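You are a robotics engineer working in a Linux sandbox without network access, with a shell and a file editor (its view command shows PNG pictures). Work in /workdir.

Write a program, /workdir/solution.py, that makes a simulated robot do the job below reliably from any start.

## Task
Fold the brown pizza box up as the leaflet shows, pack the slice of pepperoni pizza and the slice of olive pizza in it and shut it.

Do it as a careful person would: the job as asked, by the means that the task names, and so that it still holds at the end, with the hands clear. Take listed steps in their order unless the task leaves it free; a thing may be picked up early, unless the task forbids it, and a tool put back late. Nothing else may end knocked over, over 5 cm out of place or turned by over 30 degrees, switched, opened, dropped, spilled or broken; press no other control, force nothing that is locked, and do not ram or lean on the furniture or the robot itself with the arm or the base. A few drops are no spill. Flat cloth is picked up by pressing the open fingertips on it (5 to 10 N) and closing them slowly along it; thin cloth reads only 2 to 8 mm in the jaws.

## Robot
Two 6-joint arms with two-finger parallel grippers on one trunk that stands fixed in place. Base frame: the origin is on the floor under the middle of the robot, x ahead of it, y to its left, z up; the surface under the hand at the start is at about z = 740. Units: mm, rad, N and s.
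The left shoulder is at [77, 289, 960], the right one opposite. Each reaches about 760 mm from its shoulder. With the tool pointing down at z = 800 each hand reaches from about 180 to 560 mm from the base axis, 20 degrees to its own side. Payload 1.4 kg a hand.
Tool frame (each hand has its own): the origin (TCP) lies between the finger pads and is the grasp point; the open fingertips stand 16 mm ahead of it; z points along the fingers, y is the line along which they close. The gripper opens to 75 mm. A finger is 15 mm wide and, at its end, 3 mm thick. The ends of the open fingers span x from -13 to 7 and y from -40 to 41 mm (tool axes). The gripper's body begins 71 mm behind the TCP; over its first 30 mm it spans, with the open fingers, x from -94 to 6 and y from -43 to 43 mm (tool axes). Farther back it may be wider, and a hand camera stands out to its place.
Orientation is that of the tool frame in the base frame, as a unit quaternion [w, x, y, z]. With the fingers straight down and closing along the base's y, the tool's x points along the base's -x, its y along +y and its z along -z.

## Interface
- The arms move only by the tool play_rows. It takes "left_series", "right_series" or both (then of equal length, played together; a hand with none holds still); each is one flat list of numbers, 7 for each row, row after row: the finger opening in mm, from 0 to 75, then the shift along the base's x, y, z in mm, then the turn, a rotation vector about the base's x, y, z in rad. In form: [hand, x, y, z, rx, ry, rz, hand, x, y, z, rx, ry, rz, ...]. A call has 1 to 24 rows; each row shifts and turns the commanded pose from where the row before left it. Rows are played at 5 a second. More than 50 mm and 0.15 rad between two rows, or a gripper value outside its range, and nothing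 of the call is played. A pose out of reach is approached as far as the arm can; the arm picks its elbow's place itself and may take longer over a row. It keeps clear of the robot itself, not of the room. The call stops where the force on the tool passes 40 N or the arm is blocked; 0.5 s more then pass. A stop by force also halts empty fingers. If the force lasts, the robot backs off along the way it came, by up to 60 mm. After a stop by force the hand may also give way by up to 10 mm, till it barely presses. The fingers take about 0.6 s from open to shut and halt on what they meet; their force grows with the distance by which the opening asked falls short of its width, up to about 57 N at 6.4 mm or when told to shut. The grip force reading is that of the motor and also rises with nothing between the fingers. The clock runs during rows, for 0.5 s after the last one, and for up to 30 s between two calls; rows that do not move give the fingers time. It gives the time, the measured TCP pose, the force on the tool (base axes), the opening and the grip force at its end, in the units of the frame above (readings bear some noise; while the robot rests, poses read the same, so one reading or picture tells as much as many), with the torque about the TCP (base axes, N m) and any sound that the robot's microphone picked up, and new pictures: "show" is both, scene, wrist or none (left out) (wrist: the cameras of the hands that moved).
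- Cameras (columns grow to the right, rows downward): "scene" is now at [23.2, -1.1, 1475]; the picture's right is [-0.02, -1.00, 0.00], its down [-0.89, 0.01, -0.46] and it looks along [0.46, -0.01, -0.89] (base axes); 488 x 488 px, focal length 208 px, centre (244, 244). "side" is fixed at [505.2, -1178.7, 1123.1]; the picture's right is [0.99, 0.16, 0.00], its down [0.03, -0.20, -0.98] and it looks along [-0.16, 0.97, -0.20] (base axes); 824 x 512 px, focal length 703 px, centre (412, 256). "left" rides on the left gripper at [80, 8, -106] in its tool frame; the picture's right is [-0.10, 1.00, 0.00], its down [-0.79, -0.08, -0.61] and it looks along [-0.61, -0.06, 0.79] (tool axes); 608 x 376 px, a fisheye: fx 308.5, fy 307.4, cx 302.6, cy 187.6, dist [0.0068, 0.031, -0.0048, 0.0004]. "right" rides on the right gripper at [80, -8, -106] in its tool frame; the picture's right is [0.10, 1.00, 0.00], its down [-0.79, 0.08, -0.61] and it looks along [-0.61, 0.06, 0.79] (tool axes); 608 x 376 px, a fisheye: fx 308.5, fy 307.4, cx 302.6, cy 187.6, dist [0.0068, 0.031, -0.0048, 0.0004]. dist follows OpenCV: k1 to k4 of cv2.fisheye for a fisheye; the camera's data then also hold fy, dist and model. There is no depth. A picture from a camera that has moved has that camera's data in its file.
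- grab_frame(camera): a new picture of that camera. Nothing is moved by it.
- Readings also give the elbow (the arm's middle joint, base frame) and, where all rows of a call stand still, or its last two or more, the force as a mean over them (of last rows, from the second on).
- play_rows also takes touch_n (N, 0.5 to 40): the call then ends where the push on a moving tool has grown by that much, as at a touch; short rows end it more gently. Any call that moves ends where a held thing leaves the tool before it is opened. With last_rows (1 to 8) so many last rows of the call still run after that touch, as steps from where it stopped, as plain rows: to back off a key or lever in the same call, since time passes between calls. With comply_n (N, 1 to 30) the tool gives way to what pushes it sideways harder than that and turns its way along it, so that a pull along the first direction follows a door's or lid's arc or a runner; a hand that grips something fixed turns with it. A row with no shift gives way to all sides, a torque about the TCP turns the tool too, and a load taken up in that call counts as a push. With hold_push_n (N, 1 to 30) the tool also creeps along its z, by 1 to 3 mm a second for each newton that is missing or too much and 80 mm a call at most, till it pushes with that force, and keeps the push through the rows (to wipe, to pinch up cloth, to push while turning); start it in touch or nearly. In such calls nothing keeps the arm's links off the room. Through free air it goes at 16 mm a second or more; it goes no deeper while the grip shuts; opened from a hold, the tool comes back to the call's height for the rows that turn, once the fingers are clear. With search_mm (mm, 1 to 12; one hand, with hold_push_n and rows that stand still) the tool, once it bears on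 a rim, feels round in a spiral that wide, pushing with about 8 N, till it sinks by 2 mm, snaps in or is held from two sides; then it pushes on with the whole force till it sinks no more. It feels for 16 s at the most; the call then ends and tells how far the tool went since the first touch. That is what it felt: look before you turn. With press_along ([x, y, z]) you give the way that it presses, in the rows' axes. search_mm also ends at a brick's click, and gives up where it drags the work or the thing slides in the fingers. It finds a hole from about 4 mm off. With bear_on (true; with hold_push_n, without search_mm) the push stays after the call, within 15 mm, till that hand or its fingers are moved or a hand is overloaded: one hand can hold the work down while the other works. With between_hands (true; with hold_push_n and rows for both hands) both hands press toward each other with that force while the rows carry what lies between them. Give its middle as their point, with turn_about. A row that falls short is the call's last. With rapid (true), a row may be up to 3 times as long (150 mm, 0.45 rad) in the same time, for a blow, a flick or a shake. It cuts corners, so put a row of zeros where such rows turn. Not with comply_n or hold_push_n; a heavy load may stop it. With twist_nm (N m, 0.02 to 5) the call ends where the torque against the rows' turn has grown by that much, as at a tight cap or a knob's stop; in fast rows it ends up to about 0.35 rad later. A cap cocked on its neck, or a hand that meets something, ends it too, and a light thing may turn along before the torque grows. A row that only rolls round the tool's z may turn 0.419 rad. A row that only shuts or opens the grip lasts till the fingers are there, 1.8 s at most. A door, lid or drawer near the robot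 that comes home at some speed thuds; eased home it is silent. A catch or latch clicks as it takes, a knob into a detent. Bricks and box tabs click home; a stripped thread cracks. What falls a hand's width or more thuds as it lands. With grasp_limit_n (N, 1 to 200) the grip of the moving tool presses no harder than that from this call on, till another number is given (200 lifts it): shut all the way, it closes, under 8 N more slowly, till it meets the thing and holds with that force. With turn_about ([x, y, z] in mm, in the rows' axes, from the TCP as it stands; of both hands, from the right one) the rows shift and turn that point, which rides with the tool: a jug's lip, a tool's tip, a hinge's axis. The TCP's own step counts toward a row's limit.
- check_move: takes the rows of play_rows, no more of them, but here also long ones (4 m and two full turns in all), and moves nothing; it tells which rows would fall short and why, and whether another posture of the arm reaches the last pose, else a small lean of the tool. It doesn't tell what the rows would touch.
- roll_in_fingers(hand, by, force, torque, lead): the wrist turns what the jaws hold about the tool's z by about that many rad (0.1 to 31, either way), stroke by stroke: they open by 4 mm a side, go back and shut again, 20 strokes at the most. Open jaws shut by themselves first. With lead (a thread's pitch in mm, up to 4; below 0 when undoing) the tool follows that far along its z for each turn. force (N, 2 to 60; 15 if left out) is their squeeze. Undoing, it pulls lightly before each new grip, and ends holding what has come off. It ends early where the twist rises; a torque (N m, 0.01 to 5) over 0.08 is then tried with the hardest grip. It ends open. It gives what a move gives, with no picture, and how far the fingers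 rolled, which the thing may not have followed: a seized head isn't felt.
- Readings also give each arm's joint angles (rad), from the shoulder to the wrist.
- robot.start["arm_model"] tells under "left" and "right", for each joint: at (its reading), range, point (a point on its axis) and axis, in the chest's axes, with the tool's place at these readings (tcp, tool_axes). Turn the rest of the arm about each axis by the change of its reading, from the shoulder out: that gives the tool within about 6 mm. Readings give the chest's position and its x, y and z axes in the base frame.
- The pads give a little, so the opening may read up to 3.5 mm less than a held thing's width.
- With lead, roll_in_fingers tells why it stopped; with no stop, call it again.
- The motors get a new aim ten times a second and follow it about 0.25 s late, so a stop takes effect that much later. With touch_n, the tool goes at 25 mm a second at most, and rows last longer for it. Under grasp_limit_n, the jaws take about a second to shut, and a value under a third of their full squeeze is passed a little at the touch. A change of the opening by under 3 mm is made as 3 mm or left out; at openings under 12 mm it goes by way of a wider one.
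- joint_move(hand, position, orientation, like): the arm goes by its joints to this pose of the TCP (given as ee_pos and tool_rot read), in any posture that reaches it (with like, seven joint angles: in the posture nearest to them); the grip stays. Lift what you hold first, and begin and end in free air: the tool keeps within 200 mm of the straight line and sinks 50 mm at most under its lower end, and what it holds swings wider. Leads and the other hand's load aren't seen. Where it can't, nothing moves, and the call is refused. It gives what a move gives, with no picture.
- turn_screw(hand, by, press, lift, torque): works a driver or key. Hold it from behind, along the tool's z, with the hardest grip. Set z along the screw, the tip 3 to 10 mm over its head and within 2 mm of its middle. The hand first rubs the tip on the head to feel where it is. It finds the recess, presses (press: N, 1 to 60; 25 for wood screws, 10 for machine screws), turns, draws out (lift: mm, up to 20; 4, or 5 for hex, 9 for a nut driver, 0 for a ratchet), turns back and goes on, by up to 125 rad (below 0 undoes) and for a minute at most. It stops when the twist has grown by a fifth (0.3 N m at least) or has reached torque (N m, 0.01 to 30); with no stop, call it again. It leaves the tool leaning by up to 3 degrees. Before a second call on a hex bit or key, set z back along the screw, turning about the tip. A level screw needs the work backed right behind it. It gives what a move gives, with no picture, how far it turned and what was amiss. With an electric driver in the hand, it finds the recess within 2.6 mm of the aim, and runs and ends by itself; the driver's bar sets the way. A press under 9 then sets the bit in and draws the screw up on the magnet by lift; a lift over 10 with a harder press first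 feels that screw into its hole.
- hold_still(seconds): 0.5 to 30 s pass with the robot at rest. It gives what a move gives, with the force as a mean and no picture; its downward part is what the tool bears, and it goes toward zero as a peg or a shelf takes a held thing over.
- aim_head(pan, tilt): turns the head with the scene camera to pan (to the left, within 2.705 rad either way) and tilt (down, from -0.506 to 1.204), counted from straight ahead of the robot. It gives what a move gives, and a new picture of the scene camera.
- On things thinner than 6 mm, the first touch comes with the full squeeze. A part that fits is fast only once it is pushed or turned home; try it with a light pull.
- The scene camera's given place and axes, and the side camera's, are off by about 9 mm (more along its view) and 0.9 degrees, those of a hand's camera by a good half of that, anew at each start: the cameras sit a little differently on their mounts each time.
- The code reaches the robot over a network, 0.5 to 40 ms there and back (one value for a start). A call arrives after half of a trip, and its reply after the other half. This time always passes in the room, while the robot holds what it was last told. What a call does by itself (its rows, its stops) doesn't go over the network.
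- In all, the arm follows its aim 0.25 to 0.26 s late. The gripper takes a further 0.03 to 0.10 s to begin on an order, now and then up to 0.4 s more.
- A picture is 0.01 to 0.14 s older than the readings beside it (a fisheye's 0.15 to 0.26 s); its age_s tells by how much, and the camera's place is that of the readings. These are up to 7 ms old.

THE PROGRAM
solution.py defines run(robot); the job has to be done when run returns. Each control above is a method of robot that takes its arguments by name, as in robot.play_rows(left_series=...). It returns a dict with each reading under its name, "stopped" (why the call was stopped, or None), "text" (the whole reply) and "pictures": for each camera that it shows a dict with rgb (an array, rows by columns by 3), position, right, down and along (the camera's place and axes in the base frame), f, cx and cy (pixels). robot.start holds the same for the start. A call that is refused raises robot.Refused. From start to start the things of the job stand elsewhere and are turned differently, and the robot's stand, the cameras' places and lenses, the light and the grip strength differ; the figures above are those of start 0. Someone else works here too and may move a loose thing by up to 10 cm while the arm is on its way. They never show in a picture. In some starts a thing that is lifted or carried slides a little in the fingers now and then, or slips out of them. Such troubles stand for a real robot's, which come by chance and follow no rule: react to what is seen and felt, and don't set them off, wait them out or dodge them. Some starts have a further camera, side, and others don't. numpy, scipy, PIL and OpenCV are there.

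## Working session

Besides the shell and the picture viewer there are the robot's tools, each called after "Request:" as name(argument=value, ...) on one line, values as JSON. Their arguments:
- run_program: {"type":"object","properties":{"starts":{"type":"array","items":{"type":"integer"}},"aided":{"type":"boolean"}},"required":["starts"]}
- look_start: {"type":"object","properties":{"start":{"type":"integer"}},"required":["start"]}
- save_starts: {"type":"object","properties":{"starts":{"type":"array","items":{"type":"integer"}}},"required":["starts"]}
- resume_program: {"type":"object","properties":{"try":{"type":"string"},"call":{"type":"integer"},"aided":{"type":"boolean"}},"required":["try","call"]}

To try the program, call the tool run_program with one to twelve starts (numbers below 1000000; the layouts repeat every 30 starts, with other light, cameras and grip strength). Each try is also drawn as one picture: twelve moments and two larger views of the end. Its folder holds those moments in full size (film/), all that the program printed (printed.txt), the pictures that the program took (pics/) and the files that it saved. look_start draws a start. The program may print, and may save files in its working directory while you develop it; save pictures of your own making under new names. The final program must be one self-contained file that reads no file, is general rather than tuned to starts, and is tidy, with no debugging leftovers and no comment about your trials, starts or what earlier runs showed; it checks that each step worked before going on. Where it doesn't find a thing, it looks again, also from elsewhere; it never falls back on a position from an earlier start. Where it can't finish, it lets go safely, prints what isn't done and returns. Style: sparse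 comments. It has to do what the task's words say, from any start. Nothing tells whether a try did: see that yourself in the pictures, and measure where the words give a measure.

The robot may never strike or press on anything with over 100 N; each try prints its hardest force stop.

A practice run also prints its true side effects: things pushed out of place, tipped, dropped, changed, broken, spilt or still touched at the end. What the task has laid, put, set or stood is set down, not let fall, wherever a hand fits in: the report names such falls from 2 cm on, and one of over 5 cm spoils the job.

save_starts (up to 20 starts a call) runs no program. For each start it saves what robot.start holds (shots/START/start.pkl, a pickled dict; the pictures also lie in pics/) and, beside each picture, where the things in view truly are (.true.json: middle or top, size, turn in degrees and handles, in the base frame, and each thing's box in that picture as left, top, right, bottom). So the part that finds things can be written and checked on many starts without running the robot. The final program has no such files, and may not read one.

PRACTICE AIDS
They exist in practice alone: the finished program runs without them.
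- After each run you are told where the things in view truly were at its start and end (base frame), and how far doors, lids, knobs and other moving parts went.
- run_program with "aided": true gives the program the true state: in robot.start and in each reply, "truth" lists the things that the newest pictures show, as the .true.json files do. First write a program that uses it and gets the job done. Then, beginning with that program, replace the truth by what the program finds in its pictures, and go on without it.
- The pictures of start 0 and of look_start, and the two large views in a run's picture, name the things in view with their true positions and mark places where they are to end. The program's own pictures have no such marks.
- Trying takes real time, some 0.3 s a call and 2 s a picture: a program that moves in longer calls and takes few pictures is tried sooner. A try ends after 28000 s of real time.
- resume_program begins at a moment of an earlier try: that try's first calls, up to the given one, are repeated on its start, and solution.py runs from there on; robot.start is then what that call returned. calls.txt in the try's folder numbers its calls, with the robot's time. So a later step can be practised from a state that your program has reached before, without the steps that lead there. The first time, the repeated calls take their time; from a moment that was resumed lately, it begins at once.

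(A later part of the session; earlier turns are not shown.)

```bash
cd /workdir && cat src/e_moves.py
```

```text
class Pose:
    """Fingertips, tool axes and opening in some frame, and the force and torque to press with."""

    def __init__(self, p, r, opening=0.0, force=(0, 0, 0), torque=(0, 0, 0)):
        self.p, self.r, self.opening, self.push = p, r, opening, vec(*force, *torque)

    def off(self, shift, opening=None):
        return Pose(self.p + shift, self.r, self.opening if opening is None else opening)

    def at(self, place):
        r = turn(Z, place[2])
        return Pose(vec(*place[:2], TABLE + CARD / 2) + r @ self.p, r @ self.r, self.opening,
                    r @ self.push[:3], r @ self.push[3:])


def upward(angle, sign=1):
    return vec(0, sign * np.cos(rad(angle)), np.sin(rad(angle)))


def along_folds(sign, lengths, angles):
    """A point on the outer face of the front (-1) or back (1) row of panels, and the way it folds."""
    sums = np.cumsum(angles)
    normal = upward(sums[-1] + 90, sign)
    point = sum(length * upward(angle, sign) for length, angle in zip(lengths, sums))
    return sign * 91.5 * Y + point - normal * CARD / 2, normal


def on_inner(front, top, inner, reach):
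    return along_folds(-1, (48.2, 6.8, reach), (front, top, inner))


def on_lid(back, lid, reach):
    return along_folds(1, (48.2, reach), (back, lid))


def on_flap(lid, flap, reach):
    return along_folds(1, (48.2, 173.1, reach), (90, lid, flap))


class Creaser:
    """One finger pins the card beside a crease while the other raises the panel beyond it."""

    def __init__(self, hinge, along, flip, pitch):
        _, point, self.out, _ = PANELS[hinge]
        self.axis, self.pitch = cross(self.out, Z), pitch
        self.point = point + along * self.axis + (6 * abs(np.sin(rad(pitch))) - CARD / 2) * Z
        self.heading = deg(np.arctan2(self.axis[1], self.axis[0])) + flip
        self.cost = abs(pitch) + abs(along) / 20

    @classmethod
    def ways(cls, hinge):
        return [cls(hinge, *way) for way in grid((-30, 0, 30), (0, 180), (-10, 0, 10, 20))]

    def pose(self, lean, width, back, height=CARD, opening=None, press=0, roll=0, pull=0, share=1):
        r = attitude(self.heading, self.out * lean, self.pitch)
        half = r[:, 1] * np.sign(r[:, 1] @ self.out) * (width / 2 + 1.25)
        return Pose(self.point - back * self.out + height * Z + half, r,
                    width if opening is None else opening, -press * Z - pull * self.out,
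                    cross(half * share, press * Z) + roll * self.axis)

    def views(self):
        """From straight above, a low fold looks like none; it shows better from beyond its edge."""
        return [Viewer(self.pose(0, 75, back, 75), back / 8) for back in (-20, 0, 22, 60)]

    def keys(self):
        return [self.pose(5.5, 75, 22, 75), self.pose(5.5, 75, 22, press=18, share=0),
                self.pose(-33, 62, 20, press=23, roll=270, pull=3),
                self.pose(-33, 50, 46, press=23, roll=250, pull=3),
                self.pose(-25, 28, 46, press=23, roll=-60, pull=3)]


class Sweeper:
    """The shut fingertips swing an ear in; only their very end touches it, low down."""

    EDGES = unit(grid((0, -0.88), (-0.25, 0.25), [-1]))

    def __init__(self, hinge, side_frame, heading, twist, lean):
        self.hinge, self.frame = hinge, side_frame
        self.heading, self.twist, self.lean = heading, twist, lean
        self.path = [self.pose(angle) for angle in np.linspace(-12, EAR_FOLD, 5)]
        self.cost = np.mean([deg(np.arccos(-pose.r[2, 2])) for pose in self.path]) / 3 + abs(twist) / 60

    @classmethod
    def ways(cls, hinge, folds):
        frame = panel_frames(None, folds)[PANELS[hinge][0]]
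        return [cls(hinge, frame, *way, lean) for way in grid(range(0, 360, 30), range(-90, 91, 45))
                for lean in ((0, 0), (0, 16), (0, -16), (0, -32), (-18, 0))]

    def pose(self, angle, force=1.4):
        _, point, out, _ = PANELS[self.hinge]
        (p, r), axis = self.frame, cross(out, Z)
        ear = r @ turn(axis, rad(angle))
        tool = attitude(self.heading + self.twist * angle / EAR_FOLD, self.lean)
        ahead = unit(r @ turn(axis, rad(max(angle, 15)))[:, 2] * vec(1, 1, 0))
        for _ in range(2):
            edge = max(self.EDGES @ tool.T, key=ahead.dot)
            over = np.arcsin(edge @ ahead) + rad(np.interp(angle, [45, 120], [3, -8]))
            tool = turn(unit(cross(ahead, edge)), max(0, over)) @ tool
        behind = CARD / 2 + np.abs(ear[:, 2] @ tool) @ vec(6, 2.5, 0)
        tip = p + r @ vec(99.5 * self.hinge[1], point[1], 0) + 46 * ear @ out - behind * ear[:, 2]
        return Pose(tip, tool, force=force * ear[:, 2])

    def hover(self, angle):
        return self.pose(angle).off(vec(16 * self.hinge[1], 0, 70))

    def keys(self):
        return [self.hover(-12), *self.path]


class Presser:
    """The shut fingertips press on one spot."""

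    LEANS = [(0, 0)] + [size * turn(Z, rad(angle))[:2, 0] for size in (18, 36)
                        for angle in range(0, 360, 45)]

    def __init__(self, spot, heading, lean, cost):
        self.spot, self.r, self.cost = spot, attitude(heading, lean), cost + norm(lean) / 12

    @classmethod
    def ways(cls, spots, best):
        return [cls(vec(*spot, 2), heading, lean, norm(spot - best[:2]) / 60)
                for spot in spots for heading in range(0, 360, 60) for lean in cls.LEANS]

    def clears_walls(self):
        hull = self.spot + (FINGER[:, None] * grid([1], (1, -1), (0.7, 1))).reshape(-1, 3) @ self.r.T
        return np.abs(hull[hull[:, 2] < 56, :2]).max() < 76

    def pose(self, height=0, force=0):
        return Pose(self.spot + height * Z, self.r, force=-force * Z)

    def keys(self):
        return [self.pose(0, 20)]


class Pincher:
    """Grips a side wall, or the doubled front wall, from above."""

    def __init__(self, wall, along, flip, lean):
        self.wall, self.along, self.flip, self.lean = wall, along, flip, lean
        self.cost = abs(lean) / 10

    @classmethod
    def ways(cls, walls):
        return [cls(wall, *way) for wall in walls
                for way in grid((-35, 0, 35), (0, 180), (-30, -15, 0, 15, 30))]

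    def pose(self, height, opening=0.0, force=(0, 0, 0), wall=None, aside=0):
        wall = wall or self.wall
        _, point, out, _ = PANELS[wall]
        axis = np.abs(cross(out, Z))
        p = point + axis * self.along + out * (aside - 3.4 * (wall == "front")) + height * Z
        return Pose(p, attitude(90 * axis[1] + self.flip, axis * self.lean), opening, force)

    def keys(self):
        return [self.pose(72, 45), self.pose(14)]


class SideHolder(Pincher):
    """Holds first one side wall, then the other, upright while the front wall is rolled."""

    @classmethod
    def ways(cls):
        ways = [cls(("side", -1), *way) for way in grid((22, 30, 38, 45, 55), (0, 180), (5, 15, 25, 33, 40))]
        for way in ways:
            way.cost = abs(way.lean - 15) / 10 + abs(way.along - 40) / 20
        return [way for way in ways if way.along + way.lean < (72 if way.flip else 40)]

    def keys(self):
        press, far = (0, -3, -20), ("side", 1)
        return [self.pose(28), *[self.pose(4, 0, press)] * 3, self.pose(72, 45),
                self.pose(72, 45, wall=far), *[self.pose(4, 0, press, far)] * 3]


class Hoister(Pincher):
    """Lifts the lid by a wing, so near to its crease that only the back wall's crease gives."""

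    @classmethod
    def ways(cls, wings):
        ways = []
        for wing, along, lean, top, last in product(wings, (-40, -20), (0, 20), (58, 66, 74), (25, 40)):
            ways.append(cls(wing, along, 180, lean))
            ways[-1].top, ways[-1].last, ways[-1].cost = top, last, along / 12 - top / 4
        return ways

    def raised(self, angle, force=0):
        spin, crease = turn(X, rad(angle)), PANELS["back"][1]
        r = attitude(270, (0, np.interp(angle, [0, self.top], [self.lean, self.last]) - angle))
        return Pose(crease + spin @ (self.pose(22).p - crease) + 8 * r[:, 2], r, force=force * spin[:, 2])

    def keys(self):
        return [self.pose(72, 45), *(self.raised(share * self.top, 3) for share in (0, 0.5, 1, 1))]


class Crosswise:
    """A hand whose jaws open along the box, so that its pads lie along the cross creases."""

    OFFSETS, PITCHES, USUAL = (-40, -20, 0, 20), (0, 10, 20, 30), (0, 0)

    def __init__(self, offset, flip, pitch):
        self.offset, self.flip, self.pitch = offset, flip, -pitch if flip else pitch
        self.cost = abs(offset - self.USUAL[0]) / 15 + abs(pitch - self.USUAL[1]) / 5 + flip / 60

    @classmethod
    def ways(cls):
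        return [cls(*way) for way in grid(cls.OFFSETS, (0, 180), cls.PITCHES)]

    def pose(self, point, lean, width=0.0, finger=0, force=(0, 0, 0), squeeze=0):
        """The front (-1) or the back (1) fingertip at a point."""
        half = finger * width / 2 * upward(-lean)
        p = point + self.offset * X - half + 6 * abs(np.sin(rad(self.pitch))) * upward(90 - lean)
        return Pose(p, attitude(self.flip, (0, lean), self.pitch), width - squeeze, force,
                    cross(half, Z * force[2]))


class Roller(Crosswise):
    """Raises the front wall and rolls the inner wall over the ears."""

    OFFSETS, PITCHES, USUAL = (-42, -22, 0, 20), (5, 15, 22, 29, 36), (-22, 15)

    @property
    def tab(self):
        return 2.7 * (abs(self.offset) > 30)

    def under(self, y, z, force=(0, 0, 0)):
        return self.pose(vec(0, y - self.tab, z), -36, force=force)

    def raising(self, angle):
        edge, normal = on_inner(angle, 8, 7, 44.5 + self.tab)
        return self.pose(edge - 12.5 * upward(max(angle + 15, 63), -1) - 2.5 * Y,
                         np.interp(angle, [10, 60], [-36, -30]),
                         force=2.3 * normal + np.interp(angle, [10, 50], [2, 0]) * Y)

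    def rolling(self, top, inner, reach, lean, force, width=None, squeeze=0):
        point, normal = on_inner(90.5, top, inner, reach)
        jaws = upward(-lean)
        point = point - 2.5 * jaws * (normal @ jaws > 0) - 1.5 * upward(90 - lean)
        width = width or max((point[1] + 92.9) / jaws[1], 8.4)
        return self.pose(point, lean, width, 1, normal * force if np.isscalar(force) else force, squeeze)

    def bent(self, out=0):
        """Drawn outward, the ridge creases further although the ears hold the inner wall up."""
        pose = self.rolling(46, 16, 32, -38, (0, -out, -7))
        pose.p += out * vec(0, -18, -9)
        return pose

    def rolled(self, angle):
        top = min(angle - 13, 97)
        return self.rolling(top, angle - top, np.interp(angle, [60, 100], [32, 39]),
                            np.interp(angle, [60, 100, 160], [-38, -30, 3]),
                            vec(0, 6, -4) + np.interp(angle, [100, 160], [0, 1]) * vec(0, -3, 2))

    def squeezing(self, lean, opening):
        return self.pose(vec(0, -92.9 + max(opening, 9) / 2, 14), lean, opening, force=(0, 1, -1))

    def keys(self):
        return [self.under(-208, 6), self.raising(50), self.raising(90), *[self.bent()] * 3,
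                self.rolled(110), self.rolled(160), self.rolled(160).off(60 * Z, 35)]


class Latcher:
    """The shut fingertips lie across the ridge of the front wall and press on it."""

    def __init__(self, along, heading, lean):
        self.along, self.r = along, attitude(heading, (-lean, 0))
        self.cost = abs(along) / 15 + abs(heading % 180 - 90) / 15 + lean / 5

    @classmethod
    def ways(cls):
        return [cls(*way) for way in grid((-30, 0, 30), (50, 90, 130, 230, 270, 310), (0, 12, 24))]

    def ridge(self, height, force=0):
        return Pose(vec(self.along, -86.5, 51.5 + height), self.r, force=-force * Z)

    def keys(self):
        return [self.ridge(30), self.ridge(0, 22)]


class Lowerer(Crosswise):
    """The shut fingers lift the end of the lid, bring it over, and then back the box up."""

    OFFSETS, PITCHES = (-40, -20, 0, 20, 40), (-15, 0, 10, 20, 30)

    def raising(self, back, lid=6):
        edge, normal = on_lid(back, lid, 173)
        depth = np.interp(back, [30, 70], [14, 30])
        return self.pose(edge - depth * upward(max(back + lid, 62)) + 2.5 * Y,
                         np.interp(back, [30, 90], [35, 24]), force=1.2 * normal)

    def lowering(self, lid):
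        point, normal = on_lid(90, lid, np.interp(lid, [6, 40], [143, 105]))
        return self.pose(point + 2.5 * Y, np.interp(lid, [6, 40], [24, 35]), force=2 * normal)

    def backing(self, force=0):
        return self.pose(vec(0, 95.5, 41), 35, force=-force * Y)

    def keys(self):
        return [self.raising(8).off(60 * upward(55)), self.raising(90), self.lowering(30),
                *[self.lowering(60)] * 2, *[self.backing(4)] * 3]


class Tucker(Crosswise):
    """Holds the front wall's ridge, tucks the flap in behind it and presses the lid down."""

    USUAL = 0, 5

    def holding(self):
        return self.pose(vec(0, -88, 49.6), -50, 9, 1, (0, 3.5, -18))

    def tucking(self, lid, flap, force):
        point, normal = on_flap(lid, flap, 24)
        pose = self.pose(point, -30, 34, -1)
        return Pose(pose.p, pose.r, 34, force * normal)

    def pressing(self, height, force=0):
        return self.pose(vec(0, -65, 49.6 + height), -15, force=-force * Z)

    def keys(self):
        return [*[self.holding()] * 4, self.tucking(57, 55, 0).off(vec(0, 0, 30)),
                self.tucking(64, 80, 2.5), self.tucking(79, 101, 4), self.pressing(0, 6)]


class Server:
    """Takes a slice by its cut sides, next to its centre of weight, and lays it in the box."""

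    def __init__(self, flip, pitch, lean, berth=None, cost=0):
        self.grip, self.berth = (flip, pitch, lean), berth
        self.r = attitude(flip - 90, (lean, 0), pitch)
        low = 3 + 4 * abs(np.sin(rad(pitch))) + 14 * abs(np.sin(rad(lean)))
        self.p = vec(0, 5 + pitch / 6 if flip else 11 - pitch / 6, low - CARD / 2)
        self.cost = cost or abs(pitch) / 8 + lean ** 2 / 16 + flip / 120

    @classmethod
    def ways(cls):
        return [cls(*way) for way in grid((0, 180), range(-20, 51, 10), range(-16, 17, 4))]

    def pose(self, place, floor, opening):
        """In the frame in which the slice has that place."""
        spin = turn(Z, place[2])
        return Pose(vec(*place[:2], floor) + spin @ self.p, spin @ self.r, opening)

    def hover(self, floor):
        return self.pose(np.zeros(3), floor + 12, 70).off(-55 * self.r[:, 2])

    def keys(self):
        if self.berth is None:
            return [self.hover(BOARD[2]), *(self.pose(np.zeros(3), floor, 70) for floor in (BOARD[2], 85))]
        return [self.pose(self.berth, floor, 56) for floor in (CARD, 85)]


class Raker:
    """The parted fingertips draw a far slice nearer; x points from the shoulder to the slice."""

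    def __init__(self, beyond, pull, pitch):
        self.beyond, self.pull, self.pitch, self.cost = beyond, pull, pitch, pitch / 4

    def pose(self, share, height):
        return Pose(self.beyond * X + share * self.pull + height * Z, attitude(0, pitch=self.pitch), 24)

    def keys(self):
        return [self.pose(0, 70), self.pose(0, 17), self.pose(1, 17), self.pose(1, 70)]


class Dragger:
    """The open fingertips press on the flat blank and slide it."""

    def __init__(self, spot, heading, pitch):
        self.spot, self.r, self.cost = spot, attitude(heading, pitch=pitch), pitch / 8

    @classmethod
    def ways(cls):
        return [cls(vec(*spot, 0), *way) for spot in grid((-35, 0, 35), (-35, 35))
                for way in grid(range(0, 360, 45), (0, 15, 30))]

    def pose(self, height, force=(0, 0, 0)):
        return Pose(self.spot + height * Z, self.r, 75, force)

    def keys(self):
        return [self.pose(72), self.pose(2, -8 * Z)]


class Viewer:
    """The hand's camera looks down at a spot."""

    def __init__(self, pose, cost):
        self.pose, self.cost = pose, cost

    @classmethod
    def ways(cls, spot, distances):
        tools = [(attitude(heading, lean), norm(lean) / 8)
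                 for heading in range(0, 360, 30) for lean in Presser.LEANS]
        return [cls(Pose(spot + r @ vec(0.42 * far - 28, 0, -far), r, 75), cost + far / 40)
                for r, cost in tools for far in distances if r[2] @ vec(0.4, 0, -0.92) > 0.7]

    def keys(self):
        return [self.pose]
```

```bash
cd /workdir && sed -n 305,362p src/g_job.py; cat src/b_arm.py src/d_rig.py
```

```text
        self.move(arm, way.hover(start))
        self.clench(arm)
        self.move(arm, way.pose(start).off(6 * hinge[1] * X), step=10)
        self.settle(arm, 2.5)
        for angle in np.linspace(start, EAR_FOLD, 18):
            self.move(arm, way.pose(angle, np.interp(angle - start, [10, 26], [0, 1.4])))
        arm.wait(2)
        self.play()
        for angle in np.linspace(EAR_FOLD - 20, 80, 4):
            self.move(arm, way.pose(angle, 0))
        self.play()
        for hand in (arm, holder):
            hand.withdraw(0)
            hand.shift(72 * Z, step=20)
        self.box.expect(hinge, 84, 10)
        self.box.expect(side, self.box.angle(side) - 4, 5)
        self.box.loosen(2)
        self.park(holder)
        self.inspect(arm, root * vec(0.6, 1, 0) + 20 * Z, side, hinge)
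        return self.box.angle(hinge) > enough

    def roll_front(self):
        arm, holder, way, hold = self.prepare(Roller.ways(), SideHolder.ways(), enough=-14)
        self.pinch(holder, hold, SIDES[0], 8)
        holder.withdraw(65, 35)
        self.box.expect(SIDES[0], 77, 3)
        self.pinch(holder, hold, SIDES[1], 8)
        spin = turn(Z, self.box.place[2])
        self.inspect(arm, vec(0, -120, 0))
        home = holder.pose()[0] - 1.5 * Z
        holder.shift(20 * Z, push=0.5 * Z, step=6)
        self.settle(holder)
        self.visit(arm, way.under(-212, 55))
        self.clench(arm)
        for y, z in ((-203, 7), (-199, 4)):
            self.move(arm, way.under(y, z), step=8)
            self.settle(arm, 1)
        self.move(arm, way.under(-187, 5, Y), step=4)
        self.play()
        holder.line(home, push=spin @ vec(0, -1, -20), rows=8)
        self.move(arm, way.under(-185, 13, (0, 2.5, 2)), rows=8)
        for angle in range(10, 91, 5):
            self.move(arm, way.raising(angle))
        self.play()
        for hinge, angle in zip(("front", "top", "inner", *FRONT_EARS), (89, 9, 6, 90, 90)):
            self.box.expect(hinge, angle, 3)
        self.box.x[:2] -= 0.6 * holder.lag()[:2]
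        self.box.loosen(4)
        if self.glance(arm, "front", held=True) and self.box.angle("front") < 70:
            raise Failed("the front wall stayed down")
        self.move(arm, way.rolling(10, 7, 33, -32, 3.5, 48), rows=8)
        holder.line(push=spin @ vec(0, -3, -20), rows=8)
        for top in (15, 25, 35, 45):
            self.move(arm, way.rolling(top, 13, 32, -38, 5, 48), rows=3)
        self.play(grasp_limit_n=25)
        self.move(arm, way.bent(), rows=4)
        holder.line(push=-10 * Z, rows=4)
        self.play()
LINK_MASS = vec(1.47, 0.98, 0.47, 0.40, 0.75)
STIFFNESS = vec(80, 80, 80, 10, 10, 10) * 1e3
JOINT_MARGIN = vec(0.1, 0.1, 0.1, 0.08, 0.1, 0.06)
HOME = vec(0.4, 0.7, 1.5, 0.9, 1.57, 0.0)


class Arm:
    """One arm: its error model, its planned rows, and the pose that it was last told."""

    # Joint offsets, joint gains, backlash, shift of the base, shift and turn of the camera.
    MEAN = np.r_[np.zeros(12), vec(-3, -1, 0, -1, 0, -1.5) / 1e3, np.zeros(9)]
    SPREAD = np.r_[vec(20, 25, 25, 45, 45, 50) / 1e3, np.full(6, 0.01), np.full(6, 0.0012),
                   2, 2, 4, np.full(3, 6.0), np.full(3, 0.009)]

    def __init__(self, start, side):
        self.side, self.sign = side, 1 if side == "left" else -1
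        self.chain = Chain(start, side)
        self.errors = self.MEAN.copy()
        self.read(start)
        self.told = self.chain.pose(self.q)
        self.q_told, self.q_plan = self.q.copy(), self.q.copy()
        self.drift, self.trail, self.rows = np.zeros(6), np.zeros((2, 6)), []
        self.opening, self.push, self.load = 75.0, np.zeros(6), None
        view = View(start["pictures"][side], side)
        w, x, y, z = start[side + "_tool_rot"]
        r = Rotation.from_quat([x, y, z, w]).as_matrix()
        self.mount = r.T @ (view.p - start[side + "_ee_pos"]) - TIP * Z, r.T @ view.r

    def read(self, reply):
        self.q = np.array(reply[self.side + "_joint angles"])[JOINTS]
        self.width = reply[self.side + "_width"]
        self.force = vec(*reply.get(self.side + "_mean force", reply[self.side + "_force"]))

    def true_joints(self, q, errors):
        return q + errors[:6] + errors[6:12] * (q - HOME) + errors[12:18] * self.drift

    def pose(self, q=None, errors=None):
        errors = self.errors if errors is None else errors
        p, r = self.chain.pose(self.true_joints(self.q if q is None else q, errors))
        return p + errors[18:21], r

    def lag(self):
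        return self.pose(self.q_plan)[0] - self.pose()[0]

    def balls(self, q, opening=None):
        opening = self.opening if opening is None else opening
        return self.chain.balls(self.true_joints(q, self.errors), opening) + self.errors[18:21]

    def camera(self, q=None, errors=None):
        errors = self.errors if errors is None else errors
        p, r = self.pose(q, errors)
        return p + r @ (self.mount[0] + errors[21:24]), r @ rot_exp(errors[24:]) @ self.mount[1]

    def solve(self, p, r):
        """Joint readings for stacked true poses, and the room (rad) to the nearest limit."""
        e, chain = self.errors, self.chain
        q, spare = chain.solve(p - e[18:21], r)
        q = (q - self.true_joints(np.zeros(6), e)) / (1 + e[6:12])
        room = np.minimum(q - chain.low, chain.high - q) - JOINT_MARGIN
        return q, np.minimum(room.min(-1), (spare - 6) / 100)

    def dead_band(self, q):
        """How far each joint trails its aim through friction."""
        p, r, points, axes = self.chain.frames(q)
        centres = np.vstack([(points[1:4] + points[2:5]) / 2, points[5], p + r @ vec(-35, 0, -100)])
        load = abs(LINK_MASS @ cross(centres - points[1], 9.81e-3 * Z) @ axes[1])
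        return vec(5, 3 + 2.1 * load, 15, 13, 10, 9) / 1e3

    def lead(self, q):
        band = self.dead_band(q) + np.where(self.drift > 0, *self.trail)
        return self.drift * band + self.chain.torques(q, self.push) / STIFFNESS

    def last_aim(self):
        return self.rows[-1][0] if self.rows else self.q_told

    def add_aim(self, aim):
        aim = np.clip(aim, self.chain.low + 0.03, self.chain.high - 0.03)
        last = self.last_aim()
        (p0, r0), (p1, r1) = self.chain.pose(last), self.chain.pose(aim)
        count = int(max(norm(p1 - p0) / 45, norm(rot_log(r1 @ r0.T)) / 0.135)) + 1
        self.rows += [(last + (aim - last) * (i + 1) / count, self.opening) for i in range(count)]

    def add(self, q):
        self.drift = np.clip(self.drift + (q - self.q_plan) / 0.002, -1, 1)
        self.q_plan = q
        self.add_aim(q + self.lead(q))

    def line(self, p=None, r=None, opening=None, push=None, step=30.0, rows=1):
        """Plan a straight move of the fingertips; push is the force to press with at its end."""
        p0, r0 = self.pose(self.q_plan)
        p, r = p0 if p is None else p, r0 if r is None else r
        spin = rot_log(r @ r0.T)
        pushes = self.push, self.push if push is None else np.r_[push, 0, 0, 0][:6]
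        openings = self.opening, self.opening if opening is None else opening
        harder = norm(pushes[1][:3]) - norm(pushes[0][:3])
        count = int(np.ceil(max(rows, norm(p - p0) / step, norm(spin) / 0.11, harder / 3)))
        for t in np.arange(1, count + 1) / count:
            self.push = pushes[0] + (pushes[1] - pushes[0]) * t
            self.opening = openings[0] + (openings[1] - openings[0]) * t
            q, room = self.solve(p0 + (p - p0) * t, rot_exp(spin * t) @ r0)
            if room < -0.25:
                raise Failed(f"a pose is out of the {self.side} arm's reach")
            self.add(q)

    def shift(self, by, **options):
        self.line(self.pose(self.q_plan)[0] + by, **options)

    def withdraw(self, distance, opening=None):
        """Stop pressing, open, and draw the fingers back along themselves."""
        self.line(push=np.zeros(3), rows=2)
        if opening is not None:
            self.grip(opening)
        self.shift(-distance * self.pose(self.q_plan)[1][:, 2], step=15)

    def retreat(self):
        """Let go and draw back as far as the arm can, along the fingers and then upward."""
        with suppress(Failed):
            self.withdraw(30, min(75, self.width + 25) if self.width > 1.5 else None)
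        with suppress(Failed):
            self.shift(45 * Z, step=15)

    def grip(self, opening, rows=3):
        self.opening = opening
        self.wait(rows)

    def wait(self, rows):
        self.rows += [(self.last_aim(), self.opening)] * rows

    def trim(self):
        """Learn from what the joints still lack, and plan a row that takes it up."""
        error = self.q_plan - self.q
        self.trail += np.array([self.drift > 0.9, self.drift < -0.9]) * error * self.drift
        self.trail = np.clip(self.trail, -0.4 * self.dead_band(self.q), 0.6 * self.dead_band(self.q))
        self.drift = np.where(np.abs(error) > 0.003, np.sign(error), self.drift)
        self.add_aim(self.q_plan + self.lead(self.q_plan))

    def series(self, count):
        self.wait(max(0, count - len(self.rows)))
        values = []
        for self.q_told, opening in self.rows[:count]:
            p, r = self.chain.pose(self.q_told)
            shift = p - TIP * r[:, 2] - self.told[0] + TIP * self.told[1][:, 2]
            values += [np.clip(opening, 0, 75), *shift, *rot_log(r @ self.told[1].T)]
            self.told = p, r
        del self.rows[:count]
        return [float(v) for v in values]

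    def resume(self, rows):
        """Go on with these rows from where a stop has left the arm."""
        aim, opening = rows[0]
        self.rows = [(q, opening) for q in np.linspace(self.q_told, aim, 9)[1:]] + rows[1:]

    def forget_plan(self):
        self.rows, self.push, self.drift = [], np.zeros(6), np.zeros(6)
        self.q_plan = self.q.copy()
def attitude(heading, lean=(0, 0), pitch=0):
    """The tool pointing down; the wrist goes over by lean, and back from its heading by pitch."""
    over = rot_exp(rad(vec(-lean[1], lean[0], 0)))
    return over @ turn(Z, rad(heading)) @ DOWN @ turn(Y, -rad(pitch))


def block(p, r, low, high):
    low, high = vec(*low), vec(*high)
    return p + r @ (low + high) / 2, r, (high - low) / 2


def gap(balls, radii, blocks):
    """The least distance between each stack of balls and some blocks."""
    least = np.full(balls.shape[:-2], 1e3)
    for centre, r, half in blocks:
        d = np.abs((balls - centre) @ r) - half
        far = norm(np.maximum(d, 0), axis=-1) + np.minimum(d.max(-1), 0) - radii
        least = np.minimum(least, far.min(-1))
    return least


def gap_between(a, b):
    square = dot(a, a)[..., None] + dot(b, b)[..., None, :] - 2 * a @ b.swapaxes(-1, -2)
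    return (np.sqrt(np.abs(square)) - Chain.RADII[:, None] - Chain.RADII).min((-1, -2))


def card_blocks(frames):
    return [block(p, r, PANELS[name][3].min(0) - 1.4 * Z, PANELS[name][3].max(0) + 1.4 * Z)
            for name, (p, r) in frames.items()]


TRUNK = [block(np.zeros(3), np.eye(3), (-165, -435, 793), (165, 435, 860)),
         block(np.zeros(3), np.eye(3), (-100, -350, 860), (105, 350, 1500))]
TOP = block(np.zeros(3), np.eye(3), (0, -1e3, 0), (1e3, 1e3, TABLE))
SOFT = 4
PARKED = vec(-0.7, 0.05, 1.75, 1.34, 1.57, -0.7)
FINGER = np.vstack([grid((8, -8), (-2, 5), [2]), grid((8, -52), (-2, 24), [-48]),
                    grid((8, -94), (-2, 36), [-68])])


class Rig:
    """Both arms and the cameras."""

    def __init__(self, robot):
        self.robot = robot
        self.left, self.right = Arm(robot.start, "left"), Arm(robot.start, "right")
        self.arms = {"left": self.left, "right": self.right}
        self.box = Tracker(self.arms)
        self.things, self.edge, self.clicks = {}, (np.zeros(3), -X), 0
        self.random = np.random.default_rng(1)

    def other(self, arm):
        return self.right if arm is self.left else self.left

    def room(self, arm, q):
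        """How much more than the usual distance the arm keeps from everything."""
        other, true = self.other(arm), arm.balls(q)
        told = arm.chain.balls(q, arm.opening)
        return np.min([
            gap(told[..., :-6, :], Chain.RADII[:-6], TRUNK) - 22,
            gap_between(told, other.chain.balls(other.last_aim(), other.opening)) - 35,
            gap_between(true, other.balls(other.q_plan)) - 25,
            gap(true, Chain.RADII, [TOP, *self.things.values(), *card_blocks(self.box.frames())]) - 30],
            axis=0)

    def route(self, arm, goal):
        """Plan a clear way to some joint angles."""
        start, share = arm.q_plan, np.linspace(0, 1, 16)[:, None]
        ends = np.minimum(self.room(arm, np.array([start, goal])) - 3, 0)
        allowed = np.r_[ends[0] * (1 - share[:, 0]), ends[1] * share[:, 0]]
        for spread in (0.1, 0.25, 0.5, 0.8):
            stray = self.random.normal(0, spread, (120, 6)) * self.random.random((120, 1)) ** 0.5
            stray[0] = 0
            via = np.clip((start + goal) / 2 + stray, arm.chain.low + 0.25, arm.chain.high - 0.25)
            ways = np.concatenate([start + (via - start)[:, None] * share,
                                   via[:, None] + (goal - via)[:, None] * share], 1)
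            clear = (self.room(arm, ways) >= allowed).all(1)
            if clear.any():
                best = via[np.where(clear, norm(stray, axis=1), np.inf).argmin()]
                for a, b in ((start, best), (best, goal)):
                    count = int(np.abs(b - a).max() / 0.1) + 1
                    for t in np.arange(1, count + 1) / count:
                        arm.add(a + (b - a) * t)
                return
        raise Failed(f"there is no clear way for the {arm.side} arm")

    def play(self, **options):
        while any(arm.rows for arm in self.arms.values()):
            moving = {arm: list(arm.rows) for arm in self.arms.values() if arm.rows}
            count = min(24, max(len(rows) for rows in moving.values()))
            series = {arm.side + "_series": arm.series(count) for arm in moving}
            try:
                reply = self.read(self.robot.play_rows(**series, **options))
            except self.robot.Refused as refusal:
                reply = {"stopped": str(refusal)}
            if reply["stopped"] or any("out of reach" in key for key in reply):
                loose = re.search(r"row (\d+).*held thing left", reply["stopped"] or "")
                if not loose or any(arm.load for arm in moving):
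                    for arm in self.arms.values():
                        self.take_up(arm)
                        arm.forget_plan()
                    raise Failed(reply["stopped"] or "an arm fell short")
                for arm in self.arms.values():
                    rest = moving.get(arm, [])[int(loose[1]) - 1:] or [(arm.q_told, arm.opening)]
                    self.take_up(arm)
                    arm.resume(rest)

    def take_up(self, arm):
        """After a stop, tell the arm the pose that it has, so that its aim is known again."""
        arm.q_told = np.clip(arm.q, arm.chain.low + 0.03, arm.chain.high - 0.03)
        p, r = arm.told = arm.chain.pose(arm.q_told)
        with suppress(self.robot.Refused):
            self.read(self.robot.joint_move(
                hand=arm.side, position=(p - TIP * r[:, 2]).tolist(), like=np.insert(arm.q, 2, 0).tolist(),
                orientation=np.roll(Rotation.from_matrix(r).as_quat(), 1).tolist()))

    def read(self, reply):
        for arm in self.arms.values():
            arm.read(reply)
        self.clicks += str(reply.get("heard")).count("click")
        return reply

    def settle(self, arm, within=1.5):
        self.play()
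        for _ in range(3):
            if norm(arm.lag()) < within:
                break
            arm.trim()
            arm.wait(1)
            self.play()

    def insist(self, *arms):
        """Push a little harder where the card holds the fingers back."""
        self.play()
        for _ in range(2):
            if max(norm(arm.lag()) for arm in arms) < 3:
                break
            for arm in arms:
                force = np.clip(arm.push[:3] + arm.lag() * vec(0.17, 0.17, 0.35), -7, 7)
                arm.line(push=np.r_[force, arm.push[3:]])
                arm.wait(1)
            self.play()

    def clench(self, arm, force=200):
        """Shut the fingers till they meet something or each other."""
        for _ in range(8):
            before = arm.width
            arm.grip(0, 4)
            self.play(grasp_limit_n=force)
            if arm.width < 3.5 or abs(arm.width - before) < 1:
                break

    def move(self, arm, pose, place=None, **pace):
        pose = pose.at(self.box.place if place is None else place)
        arm.line(pose.p, pose.r, pose.opening, pose.push, **pace)

    def visit(self, arm, pose, place=None):
        pose = pose.at(self.box.place if place is None else place)
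        goal, room = arm.solve(pose.p, pose.r)
        if room < -0.25:
            raise Failed(f"a pose is out of the {arm.side} arm's reach")
        arm.push, arm.opening = np.zeros(6), pose.opening
        self.play()
        self.route(arm, goal)
        self.play(grasp_limit_n=SOFT if arm.load else 200)

    def park(self, arm):
        if np.abs(arm.q_plan - PARKED).max() > 0.02:
            arm.push = np.zeros(6)
            self.route(arm, PARKED)
            self.play()

    def picture(self, camera):
        """A new picture, in which the robot's own parts are marked."""
        view = self.box.aim(View(self.robot.grab_frame(camera=camera)["pictures"][camera], camera))
        around = unit(grid(*[(-1, 0, 1)] * 3))
        if camera == "scene":
            view.paint(view.free, TRUNK[0][0] + np.sign(around) * (TRUNK[0][2] + vec(8, 8, -20)) - 20 * Z, 0)
        for arm in self.arms.values():
            p, r = arm.pose()
            for side in (1, -1):
                view.paint(view.free, p + (FINGER + arm.width / 2 * Y) * vec(1, side, 1) @ r.T, 0)
            view.paint(view.free, p + grid((8, -45, -96), (-68, 0, 68), (-68, -90)) @ r.T, 0)
            if arm.side != camera:
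                balls = arm.balls(arm.q)[:, None] + around * (Chain.RADII[:, None, None] + 4)
                upper = arm.chain.frames(arm.q)[2][1:3, None] + 48 * around
                for part in (balls[8:13], balls[12:15], balls[[12, 15, 16, 17]], balls[17:23], upper):
                    view.paint(view.free, part.reshape(-1, 3), 0)
        return view
```

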